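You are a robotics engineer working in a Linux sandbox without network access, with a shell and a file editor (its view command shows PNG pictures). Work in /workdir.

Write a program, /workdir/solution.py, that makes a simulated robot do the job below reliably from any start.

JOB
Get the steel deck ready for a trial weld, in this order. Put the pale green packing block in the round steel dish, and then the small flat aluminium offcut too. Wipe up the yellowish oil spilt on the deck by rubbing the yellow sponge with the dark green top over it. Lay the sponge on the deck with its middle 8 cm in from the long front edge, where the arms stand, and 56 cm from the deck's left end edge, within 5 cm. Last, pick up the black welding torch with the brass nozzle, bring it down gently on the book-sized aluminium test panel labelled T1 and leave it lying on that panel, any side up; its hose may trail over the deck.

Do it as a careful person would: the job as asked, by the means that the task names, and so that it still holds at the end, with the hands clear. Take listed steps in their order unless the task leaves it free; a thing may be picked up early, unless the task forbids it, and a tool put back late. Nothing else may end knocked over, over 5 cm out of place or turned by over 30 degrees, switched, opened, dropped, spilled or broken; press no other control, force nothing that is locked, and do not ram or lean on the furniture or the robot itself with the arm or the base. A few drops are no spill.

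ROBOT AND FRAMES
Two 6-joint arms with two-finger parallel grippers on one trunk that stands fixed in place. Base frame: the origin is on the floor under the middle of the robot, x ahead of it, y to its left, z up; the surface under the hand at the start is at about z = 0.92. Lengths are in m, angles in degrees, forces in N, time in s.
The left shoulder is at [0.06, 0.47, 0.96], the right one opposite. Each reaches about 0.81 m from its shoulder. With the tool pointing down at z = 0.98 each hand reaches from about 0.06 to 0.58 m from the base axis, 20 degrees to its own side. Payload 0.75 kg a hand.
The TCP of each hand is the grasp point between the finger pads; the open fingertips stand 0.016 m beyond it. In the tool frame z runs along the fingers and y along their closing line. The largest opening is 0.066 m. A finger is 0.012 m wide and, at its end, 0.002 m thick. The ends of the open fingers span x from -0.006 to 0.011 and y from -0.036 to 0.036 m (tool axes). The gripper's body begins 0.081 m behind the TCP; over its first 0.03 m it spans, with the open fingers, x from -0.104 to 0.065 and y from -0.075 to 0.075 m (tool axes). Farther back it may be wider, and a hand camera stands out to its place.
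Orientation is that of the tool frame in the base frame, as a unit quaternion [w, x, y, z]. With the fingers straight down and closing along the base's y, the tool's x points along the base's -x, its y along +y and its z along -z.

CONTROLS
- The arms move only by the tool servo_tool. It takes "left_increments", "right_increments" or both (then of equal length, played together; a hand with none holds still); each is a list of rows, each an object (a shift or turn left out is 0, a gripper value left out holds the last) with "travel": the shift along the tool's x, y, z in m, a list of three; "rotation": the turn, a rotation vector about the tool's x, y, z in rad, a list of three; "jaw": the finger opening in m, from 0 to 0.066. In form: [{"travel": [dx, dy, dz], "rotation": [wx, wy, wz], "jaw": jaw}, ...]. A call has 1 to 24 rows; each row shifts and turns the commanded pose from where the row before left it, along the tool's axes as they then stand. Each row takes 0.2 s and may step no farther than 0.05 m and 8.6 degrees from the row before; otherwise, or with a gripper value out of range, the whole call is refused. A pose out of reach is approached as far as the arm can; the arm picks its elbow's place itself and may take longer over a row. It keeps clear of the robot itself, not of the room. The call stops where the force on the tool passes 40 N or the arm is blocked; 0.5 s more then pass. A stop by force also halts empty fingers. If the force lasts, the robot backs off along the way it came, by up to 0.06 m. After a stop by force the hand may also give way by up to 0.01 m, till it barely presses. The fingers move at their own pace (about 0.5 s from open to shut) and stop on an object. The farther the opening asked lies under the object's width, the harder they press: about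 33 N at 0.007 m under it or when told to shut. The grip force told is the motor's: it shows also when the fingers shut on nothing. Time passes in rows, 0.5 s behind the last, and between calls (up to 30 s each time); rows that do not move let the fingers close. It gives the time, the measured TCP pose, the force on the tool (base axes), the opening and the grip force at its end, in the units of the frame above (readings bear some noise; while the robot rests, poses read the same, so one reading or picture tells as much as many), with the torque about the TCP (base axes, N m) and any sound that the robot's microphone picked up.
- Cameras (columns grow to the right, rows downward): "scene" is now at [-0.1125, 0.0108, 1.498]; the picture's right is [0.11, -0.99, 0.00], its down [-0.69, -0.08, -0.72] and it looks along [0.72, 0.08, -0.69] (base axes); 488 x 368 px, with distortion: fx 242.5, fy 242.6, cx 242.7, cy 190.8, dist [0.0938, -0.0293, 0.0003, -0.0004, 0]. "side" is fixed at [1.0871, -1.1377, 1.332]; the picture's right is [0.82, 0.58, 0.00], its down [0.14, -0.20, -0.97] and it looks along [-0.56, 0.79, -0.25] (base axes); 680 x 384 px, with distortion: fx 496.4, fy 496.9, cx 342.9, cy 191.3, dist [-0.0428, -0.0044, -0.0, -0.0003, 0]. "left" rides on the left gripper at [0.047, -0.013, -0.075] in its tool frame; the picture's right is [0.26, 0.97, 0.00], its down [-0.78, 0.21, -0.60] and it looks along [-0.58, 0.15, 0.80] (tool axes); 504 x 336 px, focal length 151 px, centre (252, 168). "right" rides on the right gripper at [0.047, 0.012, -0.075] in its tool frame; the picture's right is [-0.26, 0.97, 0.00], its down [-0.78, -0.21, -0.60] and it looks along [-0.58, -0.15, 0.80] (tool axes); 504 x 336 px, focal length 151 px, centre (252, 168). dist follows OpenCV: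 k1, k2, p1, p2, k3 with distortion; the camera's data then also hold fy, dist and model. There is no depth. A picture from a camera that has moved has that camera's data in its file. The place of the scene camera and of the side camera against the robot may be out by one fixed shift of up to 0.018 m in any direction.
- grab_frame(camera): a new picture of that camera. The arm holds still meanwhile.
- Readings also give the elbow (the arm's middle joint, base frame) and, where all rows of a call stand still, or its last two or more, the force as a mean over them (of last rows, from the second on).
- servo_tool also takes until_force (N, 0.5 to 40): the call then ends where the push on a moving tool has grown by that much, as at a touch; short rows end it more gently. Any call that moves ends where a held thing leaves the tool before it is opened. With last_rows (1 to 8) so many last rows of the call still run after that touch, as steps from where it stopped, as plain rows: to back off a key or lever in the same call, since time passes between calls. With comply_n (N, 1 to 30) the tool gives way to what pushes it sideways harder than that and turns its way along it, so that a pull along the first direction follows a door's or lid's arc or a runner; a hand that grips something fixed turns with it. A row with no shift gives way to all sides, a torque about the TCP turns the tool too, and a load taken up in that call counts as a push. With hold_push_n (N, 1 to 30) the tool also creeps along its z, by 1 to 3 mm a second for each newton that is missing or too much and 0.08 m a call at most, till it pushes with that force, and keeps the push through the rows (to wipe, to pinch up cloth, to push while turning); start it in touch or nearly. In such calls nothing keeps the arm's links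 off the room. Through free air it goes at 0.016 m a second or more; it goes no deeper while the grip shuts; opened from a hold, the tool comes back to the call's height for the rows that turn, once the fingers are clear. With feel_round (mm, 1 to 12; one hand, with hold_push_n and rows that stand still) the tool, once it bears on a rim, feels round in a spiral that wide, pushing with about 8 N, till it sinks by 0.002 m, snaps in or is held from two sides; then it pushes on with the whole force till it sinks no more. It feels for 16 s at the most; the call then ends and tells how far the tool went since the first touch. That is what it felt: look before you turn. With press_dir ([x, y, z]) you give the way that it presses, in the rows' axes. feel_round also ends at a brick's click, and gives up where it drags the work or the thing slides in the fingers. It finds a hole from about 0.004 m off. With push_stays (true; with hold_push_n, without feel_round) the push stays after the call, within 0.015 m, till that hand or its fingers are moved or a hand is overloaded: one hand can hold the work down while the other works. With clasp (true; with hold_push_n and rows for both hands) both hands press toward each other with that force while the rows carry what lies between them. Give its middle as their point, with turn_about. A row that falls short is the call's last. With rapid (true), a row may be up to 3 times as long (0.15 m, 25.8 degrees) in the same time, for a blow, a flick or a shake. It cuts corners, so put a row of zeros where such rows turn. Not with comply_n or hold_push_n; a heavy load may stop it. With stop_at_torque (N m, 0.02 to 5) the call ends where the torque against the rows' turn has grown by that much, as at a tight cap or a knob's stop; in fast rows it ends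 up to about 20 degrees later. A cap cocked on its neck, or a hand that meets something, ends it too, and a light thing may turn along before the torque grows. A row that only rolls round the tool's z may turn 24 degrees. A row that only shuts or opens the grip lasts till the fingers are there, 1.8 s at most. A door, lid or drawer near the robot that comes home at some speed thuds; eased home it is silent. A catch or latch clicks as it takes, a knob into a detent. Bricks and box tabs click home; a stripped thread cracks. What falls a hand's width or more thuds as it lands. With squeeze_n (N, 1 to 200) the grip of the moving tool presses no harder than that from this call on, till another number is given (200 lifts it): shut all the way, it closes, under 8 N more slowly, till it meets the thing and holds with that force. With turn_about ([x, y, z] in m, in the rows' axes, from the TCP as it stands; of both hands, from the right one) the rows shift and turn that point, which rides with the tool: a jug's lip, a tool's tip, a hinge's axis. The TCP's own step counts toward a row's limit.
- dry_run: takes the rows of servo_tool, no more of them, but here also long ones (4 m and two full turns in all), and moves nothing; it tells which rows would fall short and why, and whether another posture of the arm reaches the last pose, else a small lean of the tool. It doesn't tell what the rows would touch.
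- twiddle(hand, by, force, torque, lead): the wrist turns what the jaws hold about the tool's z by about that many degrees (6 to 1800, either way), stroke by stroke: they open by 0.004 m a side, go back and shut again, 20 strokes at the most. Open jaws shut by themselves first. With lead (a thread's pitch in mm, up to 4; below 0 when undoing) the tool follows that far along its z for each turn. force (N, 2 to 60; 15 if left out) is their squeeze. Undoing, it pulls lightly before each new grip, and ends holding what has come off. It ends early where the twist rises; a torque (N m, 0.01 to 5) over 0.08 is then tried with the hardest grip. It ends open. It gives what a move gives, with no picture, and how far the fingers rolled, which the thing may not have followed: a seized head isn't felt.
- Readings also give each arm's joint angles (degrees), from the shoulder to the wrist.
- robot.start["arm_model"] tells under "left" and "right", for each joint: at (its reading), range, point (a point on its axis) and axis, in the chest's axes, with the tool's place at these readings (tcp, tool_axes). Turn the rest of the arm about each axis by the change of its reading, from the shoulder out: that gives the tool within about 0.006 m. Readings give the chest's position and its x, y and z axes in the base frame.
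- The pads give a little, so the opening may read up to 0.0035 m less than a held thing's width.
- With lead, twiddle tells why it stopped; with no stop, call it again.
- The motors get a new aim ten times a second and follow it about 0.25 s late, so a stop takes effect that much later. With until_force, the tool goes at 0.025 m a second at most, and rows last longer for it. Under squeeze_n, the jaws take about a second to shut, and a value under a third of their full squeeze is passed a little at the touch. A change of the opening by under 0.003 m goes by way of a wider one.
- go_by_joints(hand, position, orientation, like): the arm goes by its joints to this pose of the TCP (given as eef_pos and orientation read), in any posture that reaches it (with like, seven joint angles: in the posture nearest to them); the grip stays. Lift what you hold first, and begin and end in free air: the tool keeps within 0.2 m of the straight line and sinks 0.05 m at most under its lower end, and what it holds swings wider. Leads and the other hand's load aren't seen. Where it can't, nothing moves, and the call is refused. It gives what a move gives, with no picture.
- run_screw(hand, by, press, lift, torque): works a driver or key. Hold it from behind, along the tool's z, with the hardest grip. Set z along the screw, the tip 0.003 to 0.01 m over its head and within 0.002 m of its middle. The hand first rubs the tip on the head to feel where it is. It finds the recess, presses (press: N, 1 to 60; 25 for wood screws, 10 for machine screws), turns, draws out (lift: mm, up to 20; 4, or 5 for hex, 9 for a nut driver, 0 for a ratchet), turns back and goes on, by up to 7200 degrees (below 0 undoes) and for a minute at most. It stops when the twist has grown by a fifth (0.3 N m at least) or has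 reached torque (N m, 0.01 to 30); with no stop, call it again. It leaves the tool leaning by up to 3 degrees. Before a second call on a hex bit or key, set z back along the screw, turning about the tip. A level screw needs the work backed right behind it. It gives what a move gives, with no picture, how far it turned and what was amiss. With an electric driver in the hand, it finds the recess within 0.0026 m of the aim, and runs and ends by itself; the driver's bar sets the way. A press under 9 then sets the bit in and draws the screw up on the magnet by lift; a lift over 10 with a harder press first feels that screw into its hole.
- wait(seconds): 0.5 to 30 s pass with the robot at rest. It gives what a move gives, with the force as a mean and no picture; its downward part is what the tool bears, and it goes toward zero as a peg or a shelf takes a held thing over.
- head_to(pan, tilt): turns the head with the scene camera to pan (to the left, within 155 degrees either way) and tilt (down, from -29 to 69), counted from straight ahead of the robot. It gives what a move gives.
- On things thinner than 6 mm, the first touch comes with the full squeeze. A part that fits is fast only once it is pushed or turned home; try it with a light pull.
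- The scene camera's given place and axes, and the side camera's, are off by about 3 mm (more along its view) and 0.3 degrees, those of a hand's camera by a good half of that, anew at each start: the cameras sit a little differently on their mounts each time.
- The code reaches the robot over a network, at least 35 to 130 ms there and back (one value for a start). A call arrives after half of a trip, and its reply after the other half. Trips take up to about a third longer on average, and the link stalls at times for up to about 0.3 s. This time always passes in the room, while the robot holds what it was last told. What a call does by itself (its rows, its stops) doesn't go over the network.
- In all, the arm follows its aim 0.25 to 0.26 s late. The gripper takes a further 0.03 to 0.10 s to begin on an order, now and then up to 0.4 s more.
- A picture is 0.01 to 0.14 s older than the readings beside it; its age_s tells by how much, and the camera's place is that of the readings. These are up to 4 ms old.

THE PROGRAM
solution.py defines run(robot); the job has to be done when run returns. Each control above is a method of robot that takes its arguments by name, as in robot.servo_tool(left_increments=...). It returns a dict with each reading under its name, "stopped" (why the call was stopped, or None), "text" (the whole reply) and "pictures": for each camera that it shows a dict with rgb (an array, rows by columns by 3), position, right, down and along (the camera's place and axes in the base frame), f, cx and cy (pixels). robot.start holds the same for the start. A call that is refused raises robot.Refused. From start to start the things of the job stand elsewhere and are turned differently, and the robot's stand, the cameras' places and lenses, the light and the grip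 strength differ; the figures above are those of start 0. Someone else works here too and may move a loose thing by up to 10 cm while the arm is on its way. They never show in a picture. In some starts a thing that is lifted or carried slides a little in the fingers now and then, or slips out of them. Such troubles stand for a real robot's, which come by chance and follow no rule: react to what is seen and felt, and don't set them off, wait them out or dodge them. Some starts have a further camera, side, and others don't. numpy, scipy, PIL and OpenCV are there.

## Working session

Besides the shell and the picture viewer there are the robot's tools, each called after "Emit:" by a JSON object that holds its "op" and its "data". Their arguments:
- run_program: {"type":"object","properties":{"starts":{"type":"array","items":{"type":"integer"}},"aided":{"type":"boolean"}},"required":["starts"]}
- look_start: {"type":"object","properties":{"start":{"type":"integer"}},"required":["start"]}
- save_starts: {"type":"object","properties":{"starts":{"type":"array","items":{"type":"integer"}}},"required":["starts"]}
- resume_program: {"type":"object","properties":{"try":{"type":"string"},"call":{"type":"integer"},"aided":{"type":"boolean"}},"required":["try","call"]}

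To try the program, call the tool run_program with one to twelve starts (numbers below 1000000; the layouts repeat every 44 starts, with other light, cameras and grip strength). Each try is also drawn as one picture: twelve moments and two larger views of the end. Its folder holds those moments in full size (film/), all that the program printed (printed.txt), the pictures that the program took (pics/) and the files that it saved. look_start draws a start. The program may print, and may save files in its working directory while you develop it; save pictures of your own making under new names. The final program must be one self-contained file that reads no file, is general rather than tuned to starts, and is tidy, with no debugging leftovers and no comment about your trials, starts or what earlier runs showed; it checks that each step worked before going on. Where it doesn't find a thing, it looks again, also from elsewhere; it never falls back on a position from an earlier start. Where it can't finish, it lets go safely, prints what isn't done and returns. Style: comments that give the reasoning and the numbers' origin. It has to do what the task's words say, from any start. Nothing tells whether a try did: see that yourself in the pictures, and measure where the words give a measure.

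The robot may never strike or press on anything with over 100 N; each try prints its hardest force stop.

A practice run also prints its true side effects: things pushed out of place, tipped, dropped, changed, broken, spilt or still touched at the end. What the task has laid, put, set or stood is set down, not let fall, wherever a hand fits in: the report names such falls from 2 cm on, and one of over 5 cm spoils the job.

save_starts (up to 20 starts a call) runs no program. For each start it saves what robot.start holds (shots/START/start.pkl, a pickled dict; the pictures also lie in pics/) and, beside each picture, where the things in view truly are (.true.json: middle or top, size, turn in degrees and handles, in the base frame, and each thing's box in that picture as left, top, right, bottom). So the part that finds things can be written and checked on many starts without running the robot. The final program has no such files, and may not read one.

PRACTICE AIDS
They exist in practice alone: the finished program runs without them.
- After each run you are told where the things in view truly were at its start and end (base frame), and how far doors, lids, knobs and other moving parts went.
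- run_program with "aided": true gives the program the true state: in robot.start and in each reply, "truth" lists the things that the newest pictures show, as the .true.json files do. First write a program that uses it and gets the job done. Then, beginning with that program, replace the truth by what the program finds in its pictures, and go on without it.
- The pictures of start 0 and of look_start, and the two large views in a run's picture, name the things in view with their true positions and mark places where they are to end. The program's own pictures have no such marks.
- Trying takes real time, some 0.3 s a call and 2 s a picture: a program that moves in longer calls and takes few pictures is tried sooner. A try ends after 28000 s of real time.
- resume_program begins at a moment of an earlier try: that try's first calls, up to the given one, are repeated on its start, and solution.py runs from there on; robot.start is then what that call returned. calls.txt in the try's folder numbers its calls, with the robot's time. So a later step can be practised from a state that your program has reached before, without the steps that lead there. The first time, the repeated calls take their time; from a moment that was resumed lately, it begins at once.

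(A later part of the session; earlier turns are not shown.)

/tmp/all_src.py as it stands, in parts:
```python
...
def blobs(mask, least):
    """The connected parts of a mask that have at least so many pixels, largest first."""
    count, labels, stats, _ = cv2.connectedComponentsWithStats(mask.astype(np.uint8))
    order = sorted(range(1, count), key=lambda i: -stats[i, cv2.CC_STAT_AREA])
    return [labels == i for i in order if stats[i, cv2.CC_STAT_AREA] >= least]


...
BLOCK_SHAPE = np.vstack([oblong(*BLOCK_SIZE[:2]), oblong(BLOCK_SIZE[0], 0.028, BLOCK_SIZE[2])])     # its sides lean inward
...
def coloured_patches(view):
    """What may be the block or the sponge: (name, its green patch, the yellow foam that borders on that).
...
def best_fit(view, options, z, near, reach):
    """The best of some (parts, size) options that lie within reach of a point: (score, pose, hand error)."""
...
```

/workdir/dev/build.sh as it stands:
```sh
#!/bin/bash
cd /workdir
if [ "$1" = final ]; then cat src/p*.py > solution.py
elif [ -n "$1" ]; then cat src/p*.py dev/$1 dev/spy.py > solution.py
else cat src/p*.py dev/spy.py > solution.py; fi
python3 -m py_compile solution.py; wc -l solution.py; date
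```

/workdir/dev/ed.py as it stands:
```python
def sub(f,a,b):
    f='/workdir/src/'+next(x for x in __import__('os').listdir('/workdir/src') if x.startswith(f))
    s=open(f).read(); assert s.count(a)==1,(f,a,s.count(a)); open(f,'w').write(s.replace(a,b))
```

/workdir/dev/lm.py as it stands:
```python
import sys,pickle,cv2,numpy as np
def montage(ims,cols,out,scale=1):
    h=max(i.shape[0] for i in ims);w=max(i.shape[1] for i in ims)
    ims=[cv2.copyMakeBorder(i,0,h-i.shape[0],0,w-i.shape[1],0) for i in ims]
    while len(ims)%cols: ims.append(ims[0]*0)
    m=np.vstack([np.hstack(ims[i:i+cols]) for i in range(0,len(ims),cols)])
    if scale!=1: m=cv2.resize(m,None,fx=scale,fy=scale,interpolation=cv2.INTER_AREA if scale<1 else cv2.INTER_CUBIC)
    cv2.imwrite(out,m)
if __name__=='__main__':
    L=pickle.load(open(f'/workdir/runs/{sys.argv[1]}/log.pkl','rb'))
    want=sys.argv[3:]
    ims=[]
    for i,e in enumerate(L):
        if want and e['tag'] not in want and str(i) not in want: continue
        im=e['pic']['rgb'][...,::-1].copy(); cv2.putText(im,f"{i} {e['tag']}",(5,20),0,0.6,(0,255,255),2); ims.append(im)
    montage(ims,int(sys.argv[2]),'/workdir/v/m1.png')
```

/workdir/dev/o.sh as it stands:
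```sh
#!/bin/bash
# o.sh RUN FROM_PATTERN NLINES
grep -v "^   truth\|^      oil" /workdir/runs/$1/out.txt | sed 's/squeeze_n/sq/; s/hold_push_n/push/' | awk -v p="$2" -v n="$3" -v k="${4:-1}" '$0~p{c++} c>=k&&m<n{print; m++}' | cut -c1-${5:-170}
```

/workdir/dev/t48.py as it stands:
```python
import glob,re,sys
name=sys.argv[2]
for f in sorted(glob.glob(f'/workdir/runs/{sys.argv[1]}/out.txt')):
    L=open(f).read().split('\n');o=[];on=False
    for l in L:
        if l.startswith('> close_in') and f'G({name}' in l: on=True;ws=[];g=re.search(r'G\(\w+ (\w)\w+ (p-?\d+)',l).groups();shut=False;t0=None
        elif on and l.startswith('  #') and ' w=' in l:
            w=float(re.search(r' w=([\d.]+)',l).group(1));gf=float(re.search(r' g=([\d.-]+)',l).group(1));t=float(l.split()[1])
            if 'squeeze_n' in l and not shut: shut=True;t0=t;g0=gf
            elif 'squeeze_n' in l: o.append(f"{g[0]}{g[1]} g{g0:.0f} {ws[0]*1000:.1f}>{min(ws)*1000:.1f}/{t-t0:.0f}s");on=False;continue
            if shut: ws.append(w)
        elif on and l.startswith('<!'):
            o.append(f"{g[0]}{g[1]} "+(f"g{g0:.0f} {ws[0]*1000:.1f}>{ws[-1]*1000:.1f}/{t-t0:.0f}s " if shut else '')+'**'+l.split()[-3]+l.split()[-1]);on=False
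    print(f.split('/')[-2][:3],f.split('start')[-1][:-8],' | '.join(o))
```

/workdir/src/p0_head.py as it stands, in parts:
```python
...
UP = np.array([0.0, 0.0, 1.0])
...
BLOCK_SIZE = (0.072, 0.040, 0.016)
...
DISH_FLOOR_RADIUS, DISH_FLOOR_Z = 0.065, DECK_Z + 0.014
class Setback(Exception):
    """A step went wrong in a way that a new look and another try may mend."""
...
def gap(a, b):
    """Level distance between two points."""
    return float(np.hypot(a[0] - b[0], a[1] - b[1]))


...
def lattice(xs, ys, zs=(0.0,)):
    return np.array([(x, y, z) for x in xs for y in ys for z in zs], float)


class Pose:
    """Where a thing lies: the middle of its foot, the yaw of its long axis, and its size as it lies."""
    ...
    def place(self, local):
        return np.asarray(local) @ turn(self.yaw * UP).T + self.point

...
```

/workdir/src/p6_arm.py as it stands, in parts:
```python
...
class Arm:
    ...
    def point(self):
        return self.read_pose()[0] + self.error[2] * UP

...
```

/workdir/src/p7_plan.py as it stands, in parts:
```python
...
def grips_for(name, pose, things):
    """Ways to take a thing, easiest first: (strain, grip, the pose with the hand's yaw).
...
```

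```bash
cd /workdir && python3 dev/t48.py '021*' block 2>&1 | cut -c1-260 | head -40; grep -n "close_in\|<!\|^> take\|truth" runs/021_start9/out.txt | cut -c1-150 | head -70
```

```text
021 0 rp10 g8 38.4>38.4/14s | lp10 g10 0.0>0.0/1s **ofblock | lp30 g5 39.2>60.0/10s **lostgrip | lp0 g7 39.2>28.4/3s **lostgrip | lp0 g8 39.2>39.2/13s
021 16 rp25 g6 38.4>38.4/15s | lp10 g6 39.1>60.0/8s **lostgrip | lp15 g6 37.4>60.2/8s **lostgrip
021 19 rp40 g5 39.3>60.4/12s **lostgrip | lp15 g8 37.2>60.1/8s **lostgrip | lp0 g7 36.7>36.4/13s
021 3 rp5 g7 39.2>38.9/15s | lp15 g7 38.7>59.6/8s **lostgrip | lp5 g7 38.7>59.6/6s **lostgrip | lp15 g6 37.6>37.4/14s
021 4 rp30 g7 38.5>60.3/10s **lostgrip | rp30 g6 38.5>60.3/8s **lostgrip | lp0 g6 36.6>36.6/15s
021 9 rp20 g8 38.5>38.5/12s | lp0 g8 38.7>27.0/3s **lostgrip | lp0 g8 38.7>59.7/8s **lostgrip | lp0 g7 38.7>27.2/8s **lostgrip | lp0 **blockmoved | lp0 **blockmoved | lp15 g8 38.2>21.5/3s **lostgrip | lp0 **blockmoved | lp5 g7 38.2>25.0/2s **lostgrip | lp0 g5 
11:   truth packing block[0.353, -0.078, 0.95]-108.0 steel parts dish[0.3, 0.346, 0.941]68.0 aluminium offcut[0.32, -0.182, 0.945]-108.0 sponge[0.478,
12:> take block .
20:> close_in right G(block right p20 r0 o0) 1.242
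61:   truth packing block[0.287, 0.034, 0.928]-116.0 steel parts dish[0.3, 0.346, 0.941]68.0 aluminium offcut[0.32, -0.182, 0.945]-108.0 sponge[0.478,
62:> take block .
70:> close_in left G(block left p0 r0 o0) -2.032
89:<! carry the left hand lost its grip
90:<! put_in_dish the left hand lost its grip
103:   truth packing block[0.283, 0.036, 0.928]-112.0 steel parts dish[0.3, 0.346, 0.941]68.0 aluminium offcut[0.32, -0.182, 0.945]-108.0 sponge[0.478
104:> take block .
112:> close_in left G(block left p0 r0 o0) -1.972
134:<! carry the left hand lost its grip
135:<! put_in_dish the left hand lost its grip
147:   truth packing block[0.298, 0.232, 0.928]-21.0 steel parts dish[0.3, 0.346, 0.941]68.0 aluminium offcut[0.32, -0.182, 0.945]-108.0 sponge[0.478,
176:   truth packing block[0.313, 0.21, 0.928]-21.0 steel parts dish[0.3, 0.346, 0.941]68.0 aluminium offcut[0.32, -0.182, 0.945]-108.0 sponge[0.478, 
177:> take block .
186:> close_in left G(block left p0 r0 o0) -0.344
214:<! set_down the left hand lost its grip
215:<! put_in_dish the left hand lost its grip
229:   truth packing block[0.306, 0.362, 0.942]-18.0 steel parts dish[0.3, 0.346, 0.941]69.0 aluminium offcut[0.32, -0.182, 0.945]-108.0 sponge[0.478,
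230:> take block .
239:> close_in left G(block left p0 r0 o0) -0.289
248:<! close_in the block has moved
249:<! take the block has moved
250:<! put_in_dish the block has moved
264:   truth packing block[0.306, 0.362, 0.942]-18.0 steel parts dish[0.3, 0.346, 0.941]69.0 aluminium offcut[0.32, -0.182, 0.945]-108.0 sponge[0.478,
265:> take block .
274:> close_in left G(block left p0 r0 o0) -0.284
282:<! close_in the block has moved
283:<! take the block has moved
284:<! put_in_dish the block has moved
298:   truth packing block[0.306, 0.362, 0.942]-18.0 steel parts dish[0.3, 0.346, 0.941]69.0 aluminium offcut[0.32, -0.182, 0.945]-108.0 sponge[0.478,
299:> take block .
308:> close_in left G(block left p15 r0 o0) -0.277
328:<! carry the left hand lost its grip
329:<! put_in_dish the left hand lost its grip
344:   truth packing block[0.302, 0.367, 0.942]-18.0 steel parts dish[0.3, 0.346, 0.941]68.0 aluminium offcut[0.32, -0.182, 0.945]-108.0 sponge[0.478,
345:> take block .
354:> close_in left G(block left p0 r0 o0) -0.256
363:<! close_in the block has moved
364:<! take the block has moved
365:<! put_in_dish the block has moved
380:   truth packing block[0.302, 0.367, 0.942]-18.0 steel parts dish[0.3, 0.346, 0.941]68.0 aluminium offcut[0.32, -0.182, 0.945]-108.0 sponge[0.478,
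381:> take block .
390:> close_in left G(block left p5 r0 o0) -0.25
411:<! carry the left hand lost its grip
412:<! put_in_dish the left hand lost its grip
427:   truth packing block[0.304, 0.378, 0.942]-15.0 steel parts dish[0.298, 0.35, 0.941]68.0 aluminium offcut[0.32, -0.182, 0.945]-108.0 sponge[0.478
462:   truth packing block[0.302, 0.349, 0.942]-5.0 steel parts dish[0.298, 0.348, 0.941]68.0 aluminium offcut[0.32, -0.182, 0.945]-108.0 sponge[0.478
463:> take block .
472:> close_in left G(block left p0 r0 o0) -0.02
525:   truth packing block[0.298, 0.371, 0.942]-19.0 steel parts dish[0.298, 0.348, 0.941]68.0 aluminium offcut[0.32, -0.182, 0.945]-108.0 sponge[0.47
534:> take offcut .
542:> close_in right G(offcut right p5 r0 o0) 1.204
584:   truth packing block[0.298, 0.371, 0.942]-19.0 steel parts dish[0.298, 0.348, 0.941]68.0 aluminium offcut[0.26, -0.007, 0.923]-87.0 sponge[0.478
585:> take offcut .
593:> close_in left G(offcut left p5 r0 o0) -1.571
616:<! carry the left hand lost its grip
617:<! put_in_dish the left hand lost its grip
631:   truth packing block[0.298, 0.371, 0.942]-19.0 steel parts dish[0.298, 0.348, 0.941]68.0 aluminium offcut[0.3, 0.158, 0.923]129.0 sponge[0.478, 
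672:> take offcut .
681:> close_in left G(offcut left p0 r0 o0) -0.89
```

```bash
cd /workdir && sed -n '62,92p;147,216p' runs/021_start9/out.txt | cut -c1-170
```

```text
> take block .
  #41 52.0 l15  [0.2793, 0.0571, 1.0438] d[3, 1, -6] t[0.8, 0.4] F[-9, 18, -8] e61 j-0,97 w=0.066 g=0.0 
  #42 53.2 l3  [0.2884, 0.0383, 1.0088] d[2, 0, -2] t[0.4, 0.2] F[2, -2, 6] e61 j-0,92 w=0.066 g=0.1 
> sight left block
  #43 PIC 5 left sight:block
      find_block 0.94 P(0.295,0.033,0.920,64 w40) [-2.6 -0.5] 5.2
      find_block 0.52 P(0.297,0.030,0.942,64 w40) [-4.7 -2. ] 25.6
< sight P(0.295,0.033,0.920,64 w40)
> close_in left G(block left p0 r0 o0) -2.032
  #44 54.4 l2  [0.2959, 0.0327, 0.9845] d[1, 0, -2] t[0.4, 0.2] F[0, -2, 5] e62 j0,89 w=0.066 g=0.1 
> sight left block
  #45 PIC 6 left sight:block
      find_block 0.95 P(0.291,0.034,0.920,64 w40) [-2.   1.3] 5.1
      find_block 0.51 P(0.290,0.034,0.942,64 w40) [-2.4  1.6] 26.7
< sight P(0.291,0.034,0.920,64 w40)
  #46 55.8 l3  [0.2924, 0.0339, 0.9579] d[2, 0, -6] t[0.7, 0.3] F[4, -6, 5] e67 j-0,84 w=0.058 g=0.1 
  #47 56.6 l1  [0.292, 0.0348, 0.9473] d[1, 1, -5] t[0.5, 0.2] F[3, -5, 5] e69 j-0,82 w=0.058 g=0.0 
  #48 57.4 l1  [0.2921, 0.0348, 0.9445] d[1, 1, -4] t[0.4, 0.1] F[2, -4, 6] e70 j-0,81 w=0.058 g=0.1 
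  #49 58.1 l1  [0.2914, 0.0347, 0.9408] d[1, 1, -3] t[0.4, 0.1] F[2, -4, 6] e71 j-0,80 w=0.058 g=0.0 
  #50 58.9 l1  [0.2918, 0.034, 0.9378] d[1, 0, -2] t[0.3, 0.0] F[1, -2, 6] e71 j-0,80 w=0.058 g=0.1 
  #51 59.7 l1  [0.2923, 0.0335, 0.937] d[1, 0, 1] t[0.1, -0.1] F[5, -11, 15] e71 j-0,79 w=0.0573 g=0.0 
  #52 60.5 l1  [0.292, 0.0336, 0.937] d[1, 0, -3] t[0.1, -0.1] F[0, 1, 6] e71 j-0,80 w=0.0578 g=0.0 
  #53 62.7 l1 {'squeeze_n': 8} [0.2915, 0.0341, 0.937] d[1, 0, -3] t[0.3, -0.1] F[0, 2, 4] e71 j-0,80 w=0.0387 g=7.5 
  #54 63.5 l1  [0.2916, 0.0341, 0.937] d[1, 0, -3] t[0.3, -0.1] F[-1, 2, 5] e71 j-0,80 w=0.0387 g=8.2 
< take (G(block left p0 r0 o0),4.264)
> carry G(block left p0 r0 o0) P(0.300,0.367,0.934,-20 w40)
  #55 65.3 l8  [0.2903, 0.0361, 0.9626] d[1, 0, -48] t[1.7, 0.9] F[4, -8, 5] e66 j0,86 w=0.027 g=0.0 stopped in row 7 (left hand): the held thing left the tool; the comma
<! carry the left hand lost its grip
<! put_in_dish the left hand lost its grip
> let_go
  #56 66.3 l1 {'squeeze_n': 200} [0.2899, 0.0366, 0.9614] d[0, 1, -1] t[0.1, 0.1] F[5, -8, 5] e66 j0,86 w=0.066 g=0.1 
   truth packing block[0.298, 0.232, 0.928]-21.0 steel parts dish[0.3, 0.346, 0.941]68.0 aluminium offcut[0.32, -0.182, 0.945]-108.0 sponge[0.478, 0.341, 0.936] steel dec
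> drag_free block
  #91 114.0 l7  [0.3034, 0.2385, 1.0464] d[-2, 2, -4] t[0.8, 0.8] F[-9, 8, -6] e97 j0,88 w=0.0658 g=0.0 
  #92 115.0 l2  [0.3047, 0.2361, 1.013] d[0, 0, 1] t[0.2, 0.2] F[1, 0, 4] e103 j0,81 w=0.0658 g=0.1 
> sight left block
  #93 PIC 11 left sight:block
      find_block 0.93 P(0.303,0.246,0.920,-21 w40) [3. 1.] 6.0
      find_block 0.48 P(0.305,0.249,0.942,159 w40) [5.1 0. ] 26.6
      find_block 0.67 P(0.314,0.229,0.934,-19 w40) [ -7.1 -11.2] 4.1
< sight P(0.303,0.246,0.920,-21 w40)
  #94 116.8 l4  [0.3027, 0.2452, 0.9754] d[-1, 0, -2] t[0.2, 0.1] F[2, -3, 6] e110 j-0,73 w=0.0 g=23.1 
  #95 117.6 l1  [0.3033, 0.2462, 0.9655] d[0, 1, 0] t[0.1, 0.1] F[0, -1, 7] e111 j-0,71 w=0.0 g=23.5 
  #96 118.3 l1  [0.3027, 0.2467, 0.9612] d[-1, 1, 0] t[0.2, 0.1] F[1, 0, 7] e112 j-0,71 w=0.0 g=23.1 
  #97 119.1 l1  [0.303, 0.2464, 0.9572] d[0, 1, 0] t[0.2, 0.1] F[0, -1, 6] e112 j-0,70 w=0.0 g=23.8 
  #98 119.9 l1  [0.3028, 0.2463, 0.9531] d[0, 1, 0] t[0.1, 0.1] F[0, 0, 6] e113 j-0,69 w=0.0 g=23.5 
  #99 120.7 l1  [0.3028, 0.2463, 0.9515] d[0, 1, 2] t[0.1, -0.0] F[-1, 1, 13] e113 j-0,69 w=0.0 g=23.7 
  #100 121.5 l1  [0.3028, 0.2463, 0.9515] d[0, 1, -2] t[0.1, 0.1] F[-2, 4, 3] e113 j-0,69 w=0.0 g=23.0 
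  #101 122.2 l1  [0.3028, 0.2462, 0.9515] d[0, 1, 2] t[0.1, -0.0] F[1, 0, 11] e113 j-0,69 w=0.0 g=23.8 
  #102 123.8 l5  [0.3181, 0.2236, 0.9516] d[0, 4, 3] t[-0.0, -0.2] F[-10, 12, 7] e108 j-0,69 w=0.0 g=23.5 
  #103 125.2 l4  [0.3165, 0.2214, 0.9699] d[-2, 2, -13] t[1.5, 1.4] F[-1, 3, -7] e103 j-0,75 w=0.0 g=23.4 
  #104 126.2 l2  [0.3171, 0.221, 0.9823] d[-1, 1, -16] t[2.0, 1.9] F[1, -1, -8] e101 j-0,78 w=0.0 g=23.2 
< put_in_dish False
> put_in_dish block
> survey panel dish block
  #105 127.4 l3  [0.3191, 0.2191, 1.0323] d[1, -1, -18] t[1.9, 1.7] F[2, -1, -7] e93 j-0,88 w=0.0 g=23.6 
  #106 129.3 l7  [0.2725, 0.4683, 1.1401] d[3, -2, -10] t[0.2, 2.1] F[2, 1, -7] e98 j-0,108 w=0.066 g=0.1 
  #107 130.2 l0 {'position': [0.27, 0.47, 1.15]} [0.272, 0.4704, 1.1421] d[2, 0, -8] t[0.2, 1.9] F[1, -1, -9] e98 j-0,108 w=0.066 g=0.1 
  #109 PIC 12 scene survey:panel
   known panelP(0.363,-0.142,0.920,72 w150) dishP(0.304,0.349,0.920,0) spongeP(0.489,0.349,0.920,11 w60) torchP(0.711,-0.216,0.920,-48 w36) nozzleP(0.559,-0.103,0.920,-2 
   truth packing block[0.313, 0.21, 0.928]-21.0 steel parts dish[0.3, 0.346, 0.941]68.0 aluminium offcut[0.32, -0.182, 0.945]-108.0 sponge[0.478, 0.341, 0.936] steel deck
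> take block .
  #110 135.9 l7  [0.3187, 0.219, 1.0456] d[-2, 4, -4] t[0.8, 0.8] F[-8, 8, -5] e92 j0,89 w=0.066 g=0.0 
  #111 136.9 l2  [0.3204, 0.2161, 1.0112] d[0, 1, 0] t[0.2, 0.2] F[1, 0, 6] e97 j0,81 w=0.066 g=0.1 
> sight left block
  #112 PIC 13 left sight:block
      find_block 0.94 P(0.319,0.218,0.920,159 w40) [0.3 0.6] 5.7
      find_block 0.51 P(0.321,0.221,0.942,159 w40) [ 1.9 -0.6] 26.7
      find_block 0.54 P(0.331,0.207,0.934,160 w40) [ -8.2 -14.3] -1.3
< sight P(0.319,0.218,0.920,159 w40)
> close_in left G(block left p0 r0 o0) -0.344
  #113 138.2 l2  [0.3188, 0.2183, 0.9853] d[0, 0, -1] t[0.0, 0.0] F[1, -2, 6] e102 j0,76 w=0.066 g=0.1 
> sight left block
  #114 PIC 14 left sight:block
      find_block 0.95 P(0.319,0.215,0.920,-21 w40) [-0.7  0.3] 6.2
      find_block 0.49 P(0.320,0.215,0.942,159 w40) [-0.6 -0.4] 27.7
      find_block 0.65 P(0.323,0.210,0.934,-20 w40) [ -7.5 -12.2] 3.2
< sight P(0.319,0.215,0.920,-21 w40)
  #115 139.7 l3  [0.3199, 0.2168, 0.9635] d[1, 2, -1] t[0.2, 0.2] F[2, 0, 6] e104 j0,72 w=0.058 g=0.0 
  #116 140.5 l1  [0.3189, 0.2166, 0.9529] d[0, 1, 1] t[0.2, 0.2] F[0, 0, 6] e106 j0,70 w=0.058 g=0.2 
  #117 141.3 l1  [0.3193, 0.216, 0.9456] d[0, 1, 0] t[0.2, 0.2] F[1, 0, 6] e106 j0,69 w=0.058 g=0.1 
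  #118 142.1 l1  [0.3195, 0.216, 0.9417] d[0, 1, 1] t[0.2, 0.2] F[1, -1, 6] e107 j0,68 w=0.058 g=0.0 
  #119 142.9 l1  [0.3196, 0.2156, 0.9376] d[0, 0, 0] t[0.2, 0.2] F[2, -1, 6] e107 j0,68 w=0.058 g=0.0 
  #120 143.7 l1  [0.3199, 0.2154, 0.9372] d[1, 0, 4] t[0.1, -0.0] F[4, -3, 20] e107 j-0,67 w=0.0583 g=0.4 
  #121 144.5 l1  [0.3198, 0.2155, 0.9373] d[1, 0, 0] t[0.1, -0.0] F[-1, 1, 8] e107 j-0,67 w=0.058 g=0.0 
  #122 146.7 l1 {'squeeze_n': 8} [0.3201, 0.2164, 0.9367] d[1, 1, 0] t[0.3, -0.2] F[2, 0, 10] e108 j-0,67 w=0.0387 g=7.2 
  #123 147.5 l1  [0.3201, 0.2164, 0.9367] d[1, 1, 0] t[0.3, -0.2] F[2, 0, 10] e108 j-0,67 w=0.0387 g=7.3 
< take (G(block left p0 r0 o0),4.262)
> carry G(block left p0 r0 o0) P(0.309,0.364,0.934,-20 w40)
  #124 149.7 l8  [0.3177, 0.2172, 0.9898] d[-1, 2, -18] t[1.8, 1.6] F[0, -1, -8] e100 j-0,80 w=0.0385 g=7.1 
  #125 150.6 l2  [0.319, 0.2162, 1.0071] d[0, 1, -18] t[1.8, 1.6] F[2, -2, -9] e96 j-0,83 w=0.0385 g=6.8 
  #126 153.2 l10  [0.3103, 0.3617, 1.0079] d[1, -2, -7] t[0.8, 1.4] F[12, -6, 2] e115 j-0,80 w=0.0385 g=8.1 
  #127 PIC 15 left put_in:block
> sight left dish
      find_dish 0.59 P(0.306,0.356,0.920,0)
< sight P(0.306,0.356,0.920,0)
> set_down G(block left p0 r0 o0) P(0.312,0.371,0.934,-20 w40)
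  #128 154.8 l4  [0.3098, 0.3691, 0.9839] d[-2, -2, 8] t[0.4, 0.9] F[-5, 3, -6] e120 j-0,75 w=0.0272 g=0.1 stopped in row 4 (left hand): the held thing left the tool; the
<! set_down the left hand lost its grip
<! put_in_dish the left hand lost its grip
> let_go
```

```bash
cd /workdir && cat dev/t48.py; python3 dev/t48.py '019*' block | cut -c1-420;python3 dev/t48.py '020*' block | cut -c1-420; python3 dev/t48.py '018*' block | cut -c1-300;  python3 dev/t48.py '017*' block | cut -c1-300
```

```text
import glob,re,sys
name=sys.argv[2]
for f in sorted(glob.glob(f'/workdir/runs/{sys.argv[1]}/out.txt')):
    L=open(f).read().split('\n');o=[];on=False
    for l in L:
        if l.startswith('> close_in') and f'G({name}' in l: on=True;ws=[];g=re.search(r'G\(\w+ (\w)\w+ (p-?\d+)',l).groups();shut=False;t0=None
        elif on and l.startswith('  #') and ' w=' in l:
            w=float(re.search(r' w=([\d.]+)',l).group(1));gf=float(re.search(r' g=([\d.-]+)',l).group(1));t=float(l.split()[1])
            if 'squeeze_n' in l and not shut: shut=True;t0=t;g0=gf
            elif 'squeeze_n' in l: o.append(f"{g[0]}{g[1]} g{g0:.0f} {ws[0]*1000:.1f}>{min(ws)*1000:.1f}/{t-t0:.0f}s");on=False;continue
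            if shut: ws.append(w)
        elif on and l.startswith('<!'):
            o.append(f"{g[0]}{g[1]} "+(f"g{g0:.0f} {ws[0]*1000:.1f}>{ws[-1]*1000:.1f}/{t-t0:.0f}s " if shut else '')+'**'+l.split()[-3]+l.split()[-1]);on=False
    print(f.split('/')[-2][:3],f.split('start')[-1][:-8],' | '.join(o))
019 104 rp0 g9 38.3>35.6/40s | rp10 g5 38.5>38.2/41s | rp10 g13 38.0>36.7/41s | rp5 g8 38.2>37.3/41s | rp5 g4 38.9>38.2/20s **lostgrip | rp0 g12 38.3>38.0/39s | rp5 g19 38.7>38.5/40s
019 105 rp0 g6 39.3>38.9/36s | rp0 **blockmoved | rp15 g12 38.5>38.4/36s | rp0 g7 39.5>39.3/35s | rp0 g3 39.8>39.5/35s | rp0 g12 39.2>39.1/36s | rp0 g21 39.1>39.1/35s
019 47 rp0 g8 39.2>27.4/8s **lostgrip | rp0 g6 39.2>39.5/2s **lostgrip | rp0 g13 38.9>23.2/30s **lostgrip | rp0 g9 39.2>37.5/35s | rp0 g3 39.8>39.5/37s | rp0 g13 39.2>38.9/37s | rp0 g19 38.9>38.6/34s
020 104 rp0 g9 38.3>38.3/2s | rp0 g7 38.3>38.3/2s | rp0 **blockmoved | rp15 g8 38.3>38.3/2s | rp0 g8 38.9>38.9/2s | rp0 g9 38.5>38.5/2s | rp0 g7 35.6>35.6/2s | rp15 g7 35.5>35.5/2s
020 47 rp0 g5 39.2>39.2/2s | rp0 g8 39.5>39.5/2s | rp0 g8 39.2>39.2/2s | rp0 g7 39.2>39.2/2s | rp0 g5 38.1>38.1/2s | rp0 g9 38.9>38.9/2s | rp0 g5 37.5>37.5/2s | rp0 g9 36.1>36.1/2s
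020 90 rp0 g8 39.2>39.2/2s | rp0 g9 38.9>38.9/2s | rp0 g5 37.6>37.6/2s | rp0 g4 38.9>38.9/2s | rp0 g7 38.7>38.7/2s | rp0 g6 38.9>38.9/2s | rp0 g8 35.6>35.6/2s | rp0 g8 36.1>36.1/2s
018 104 rp20 g6 38.5>27.7/8s **lostgrip | lp5 g7 63.4>63.2/1s **ofblock | lp5 g6 64.4>64.4/1s **ofblock | lp5 g7 62.6>62.6/1s **ofblock | lp20 g9 38.9>27.4/8s **lostgrip
018 105 rp30 g7 39.2>38.9/19s
018 118 rp30 g7 39.2>38.9/24s
018 130 rp5 g6 39.1>38.8/14s | lp5 g6 39.1>38.8/17s
018 56 rp10 g7 39.1>39.1/14s | lp15 g6 37.9>37.8/16s
018 62 rp20 g8 38.9>38.9/17s
018 69 rp35 g8 39.0>38.7/18s
018 75 rp5 g7 39.3>39.1/14s | lp10 g7 39.1>38.9/15s
018 80 rp30 g7 38.3>36.7/22s
018 83 rp10 g8 38.8>38.8/15s | lp20 g6 38.8>38.5/17s
018 91 rp40 g6 39.1>38.8/22s
018 98 rp5 **blockmoved | rp40 g6 38.6>38.6/20s
017 104 rp0 g6 38.7>38.7/1s **thedown | rp0 g7 38.5>38.5/1s **thedown | rp5 g5 38.5>38.5/1s **thedown | rp5 g6 38.9>38.9/1s **thedown | rp10 g8 38.3>38.3/1s **thedown | rp10 g8 38.5>38.5/15s | lp15 g5 39.2>38.7/18s
017 105 rp30 g7 39.1>38.8/20s
017 111 rp0 g7 39.1>39.1/16s | lp10 g7 38.5>38.0/13s
017 115 rp25 g8 39.0>38.7/16s
017 118 
017 130 rp0 g6 38.8>38.8/14s | lp10 g7 39.1>36.9/18s
017 131 rp35 g7 39.1>39.1/17s
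017 88 rp0 g7 38.9>38.6/15s | lp15 g6 39.1>38.9/18s
017 90 rp35 g5 39.2>28.6/12s **lostgrip | rp35 g8 38.5>38.3/16s
017 91 rp0 **blockmoved | rp0 g7 39.2>39.1/16s | lp20 g6 38.6>38.5/15s
017 96 rp0 g8 39.3>29.5/13s | lp5 g7 39.3>39.1/16s
017 98 rp0 g9 38.9>38.9/17s | lp10 **blockmoved | lp0 g7 38.9>38.6/14s
```

```bash
cd /workdir && sed -n '230,248p;265,282p' runs/021_start9/out.txt | grep -v "^  #.* w=" | cut -c1-170; echo; grep -n "out of reach" runs/021_start16/out.txt | head -3; dev/o.sh 021_start16 "drag_free" 12 1 170; grep -n "known" runs/021_start16/out.txt | sed -n '3,5p' | cut -c1-330
```

```text
> take block .
> sight left block
  #139 PIC 17 left sight:block
      find_block 0.92 P(0.309,0.375,0.920,-18 w40) [ 1.  -0.2] -8.2
      find_block 0.85 P(0.309,0.376,0.942,162 w40) [ 1.7 -0.1] 13.0
      find_block 0.61 P(0.308,0.395,0.934,-19 w40) [12.1  1.6] 12.3
< sight P(0.308,0.395,0.934,-19 w40)
> close_in left G(block left p0 r0 o0) -0.289
> sight left block
  #142 PIC 18 left sight:block
      find_block 0.96 P(0.309,0.370,0.920,161 w40) [-0.1  0. ] -4.9
      find_block 0.82 P(0.309,0.366,0.942,161 w40) [-3.  -0.2] 15.0
      find_block 0.89 P(0.312,0.369,0.934,-19 w40) [-2.8 -6.4] 0.2
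< sight P(0.312,0.369,0.934,-19 w40)
<! close_in the block has moved
> take block .
> sight left block
  #153 PIC 20 left sight:block
      find_block 0.92 P(0.310,0.374,0.920,-18 w40) [ 0.6 -0.2] -8.2
      find_block 0.85 P(0.310,0.375,0.942,-18 w40) [ 1.2 -0.3] 13.1
      find_block 0.62 P(0.309,0.394,0.934,-19 w40) [11.8  1.5] 13.0
< sight P(0.309,0.394,0.934,-19 w40)
> close_in left G(block left p0 r0 o0) -0.284
> sight left block
  #155 PIC 21 left sight:block
      find_block 0.96 P(0.309,0.370,0.920,161 w40) [ 0.1 -0.1] -5.1
      find_block 0.82 P(0.309,0.366,0.942,-19 w40) [-2.9 -0.2] 14.9
      find_block 0.89 P(0.312,0.368,0.934,-18 w40) [-3.2 -6.5] -0.1
< sight P(0.312,0.368,0.934,-18 w40)
<! close_in the block has moved

163:<! drag_free the block is out of reach
164:<! put_in_dish the block is out of reach
172:<! drag_free the block is out of reach
> drag_free block
<! drag_free the block is out of reach
<! put_in_dish the block is out of reach
> let_go
> put_in_dish block
> survey panel dish block
  #102 PIC 11 scene survey:panel
   known panelP(0.422,-0.124,0.920,78 w150) dishP(0.430,0.268,0.920,0) spongeP(0.643,0.224,0.920,85 w60) torchP(0.753,-0.263,0.920,-48 w36) nozzleP(0.602,-0.149,0.920,-3 
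> drag_free block
<! drag_free the block is out of reach
<! put_in_dish the block is out of reach
> let_go
113:   known panelP(0.426,-0.123,0.920,78 w150) dishP(0.430,0.268,0.920,0) spongeP(0.643,0.225,0.920,86 w60) torchP(0.753,-0.261,0.920,-48 w36) nozzleP(0.602,-0.147,0.920,-3 w22) blockP(0.461,0.305,0.934,151 w40) corner P(0.258,0.664,0.920,0) bias [-0.011  0.011  0.   ] oil (551, '[0.494 0.088 0.92 ]')
160:   known panelP(0.422,-0.124,0.920,78 w150) dishP(0.427,0.268,0.920,0) spongeP(0.643,0.224,0.920,86 w60) torchP(0.753,-0.261,0.920,-48 w36) nozzleP(0.601,-0.148,0.920,-5 w22) blockP(0.410,0.178,0.920,140 w40) corner P(0.257,0.663,0.920,0) bias [-0.012  0.01   0.   ] oil (551, '[0.494 0.088 0.92 ]')
169:   known panelP(0.422,-0.124,0.920,78 w150) dishP(0.430,0.268,0.920,0) spongeP(0.643,0.224,0.920,85 w60) torchP(0.753,-0.263,0.920,-48 w36) nozzleP(0.602,-0.149,0.920,-3 w22) blockP(0.410,0.178,0.920,-38 w40) corner P(0.257,0.663,0.920,0) bias [-0.012  0.01   0.   ] oil (551, '[0.494 0.088 0.92 ]')
```

```bash
cd /workdir && PYTHONPATH=/workdir/dev python3 - <<'EOF'
from ed import sub
sub('p2', '''    patches = [patch for name, patch, _ in coloured_patches(view) if name == "block"]
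    shapes = [BLOCK_SHAPE]
    if z == DISH_FLOOR_Z:
        # The dish mirrors the block's colour, but far more dimly than its lit faces show it.
        patches = [blobs(patch & (view.green > 0.5 * np.percentile(view.green[patch], 95)), 1)[0] for patch in patches]
        shapes.append(BLOCK_SHAPE[4:])
    return best_fit(view, [([(patch, shape)], BLOCK_SIZE) for patch in patches for shape in shapes], z, near, reach)
''', '''    parts = [(patch, BLOCK_SHAPE) for name, patch, _ in coloured_patches(view) if name == "block"]
    if z == DISH_FLOOR_Z:
        # The dish may mirror the block's colour, but far more dimly than its lit faces, or its top alone, show it.
        cores = [blobs(patch & (view.green > 0.5 * np.percentile(view.green[patch], 95)), 1)[0] for patch, _ in parts]
        parts += [(core, shape) for core in cores for shape in (BLOCK_SHAPE, BLOCK_SHAPE[4:])]
    return best_fit(view, [([part], BLOCK_SIZE) for part in parts], z, near, reach)
''')
sub('p8', '''        ways = grips_for("top", Pose(thing.point + thing.size[2] * UP, thing.yaw), things)
        if not ways:
            raise Setback(f"the {name} is out of reach")
        _, grip, top = ways[0]
''', '''        # The fingertips may stand any way round, and 12 mm off its middle.
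        spots = thing.place(lattice((-0.012, 0, 0.012), (-0.008, 0, 0.008), thing.size[2:]))
        ways = [(strain + 100 * gap(spot, thing.point), grip, top) for spot in spots for yaw in np.arange(4) * np.pi / 4
                for strain, grip, top in grips_for("top", Pose(spot, yaw), things)]
        if not ways:
            raise Setback(f"the {name} is out of reach")
        _, grip, top = min(ways, key=lambda way: way[0])
        offset = top.point - thing.point
''')
sub('p8', '''        point = grip.point(Pose(thing.point + thing.size[2] * UP, top.yaw), 0.0)
''', '''        point = grip.point(Pose(thing.point + offset, top.yaw), 0.0)
''')
sub('p8', '''        # The fingertips may stand any way round, and 12 mm off its middle.
''', '''        # The fingertips may stand any way round, and a little off its middle.
''')
sub('p9','rounds=14','rounds=20')
EOF
cat dev/t47.py | head -40; cat dev/core.py
```

```text
from core import *
out=[]
for f in sorted(glob.glob(f'/workdir/runs/{sys.argv[1]}/log.pkl')):
    L=pickle.load(open(f,'rb'));run=f.split('/')[-2]
    for i,e in enumerate(L):
        if e['cam']=='scene' or 'block' not in e['tag']: continue
        t=[x for x in e['seen'] or [] if x['name']=='packing block']
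        if not t: continue
        t=t[0];c=np.array(t['centre']);z=t['foot_top_z'][0]
        zz=min((DECK_Z,PANEL_Z,DISH_FLOOR_Z),key=lambda a:abs(a-z))
        if abs(zz-z)>.004: continue
        v=hview(e['pic'],e['r'],e['cam'])
        s,p,err=find_block(v,zz,c,0.15)
        if p is None: print(run,i,'NONE',c);continue
        d=(p.point-c)[:2]*1000;dy=np.degrees(wrap(p.yaw-np.radians(t['yaw']),np.pi))
        out.append(s)
        if s<.8 or abs(dy)>8: print(run,i,'%.2f'%s,zz,d.round(0),'dyaw %.1f'%dy)
print(len(out),np.percentile(out,[0,5,25,50,75]))
import glob,pickle,sys,json
_src=''.join(open(f).read() for f in sorted(glob.glob('/workdir/src/p*.py')))
open('/tmp/all_src.py','w').write(_src)
exec(compile(_src,'/tmp/all_src.py','exec'))
from lm import montage
from util import load,truth
np.set_printoptions(precision=3,suppress=True,linewidth=200)
def rpose(r,h):
    q=r[h+'_orientation']; return np.array(r[h+'_eef_pos']),Rotation.from_quat([q[1],q[2],q[3],q[0]]).as_matrix()
def hview(pic,r,h):
    v=View(pic);p,R=rpose(r,h);v.tcp=p
    for b in finger_bulks(r[h+'_gripper_width']): v.hide(b@R.T+p,4)
    v.hidden[300:]=True
    return v.balance()
def log(run): return pickle.load(open(glob.glob(f'/workdir/runs/{run}/log.pkl')[0],'rb'))
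def bgr(v): return np.clip(v.rgb[...,::-1],0,255).astype(np.uint8).copy()
def dots(im,uv,c=(0,0,255),sc=1,r=1):
    for u,w in np.reshape(uv,(-1,2)):
        if abs(u)<3000 and abs(w)<3000: cv2.circle(im,(int(((u+.5)*sc-.5)*8),int(((w+.5)*sc-.5)*8)),int(8*r),c,-1,cv2.LINE_AA,3)
def poly(im,uv,c=(0,0,255),sc=1):
    cv2.polylines(im,[np.clip(((np.array(uv)+.5)*sc-.5)*8,-30000,30000).astype(np.int32)],True,c,1,cv2.LINE_AA,3)
def hide_arm(v,r,h):
    p,R=rpose(r,h);cube=np.array([(x,y,z) for x in(-1,1) for y in(-1,1) for z in(-1,1)])
    ch=[SHOULDER[h],np.array(r[h+'_elbow']),p-.2*R[:,2]]
    for a,b in zip(ch,ch[1:]): v.hide(np.vstack([a+.035*cube,b+.035*cube]),1)
    v.hide(np.vstack([cube*(.065,.08,.06)+(-.02,0,-.14),cube*(.01,.04,0)+(0,0,.016)])@R.T+p,1)
def sview(pic,r):
    v=View(pic)
    for h in SIDES: hide_arm(v,r,h)
    return v.balance()
def scenes(pat='*',tags=None):
    for f in sorted(glob.glob(f'/workdir/runs/{pat}/log.pkl')):
        for i,e in enumerate(pickle.load(open(f,'rb'))):
            if e['cam']=='scene' and (tags is None or e['tag'] in tags): yield f.split('/')[-2]+f':{i}',sview(e['pic'],e['r']),e['truth']
def starts(rng=range(44)):
    for s in rng:
        d=load(s); yield str(s),sview(d['pictures']['scene'],d),truth(s)
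```

```bash
cd /workdir/dev && time python3 t47.py '021*' && python3 t47.py '018*'; cd ..; dev/build.sh
```

```text
021_start16 8 0.71 0.934 [13. -2.] dyaw 0.8
021_start16 9 0.75 0.934 [ 6. -3.] dyaw 2.6
021_start19 5 0.77 0.92 [-6.  1.] dyaw -1.2
021_start19 6 0.74 0.92 [-5.  1.] dyaw -0.8
021_start3 11 0.67 0.92 [-13.  15.] dyaw 7.1
021_start3 13 0.69 0.92 [-3. -3.] dyaw 2.2
021_start3 14 0.68 0.92 [-5. -1.] dyaw 2.8
021_start3 16 0.73 0.934 [  6. -12.] dyaw 3.1
021_start4 5 0.66 0.92 [  4. -11.] dyaw 0.6
021_start4 6 0.67 0.92 [ 7. -7.] dyaw 1.0
64 [0.655 0.682 0.899 0.94  0.955]
018_start75 8 0.74 0.934 [ 3. -6.] dyaw 4.4
53 [0.74  0.815 0.918 0.95  0.968]
1786 solution.py
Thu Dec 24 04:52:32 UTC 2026
real	0m6.332s
user	0m6.406s
sys	0m0.200s
```

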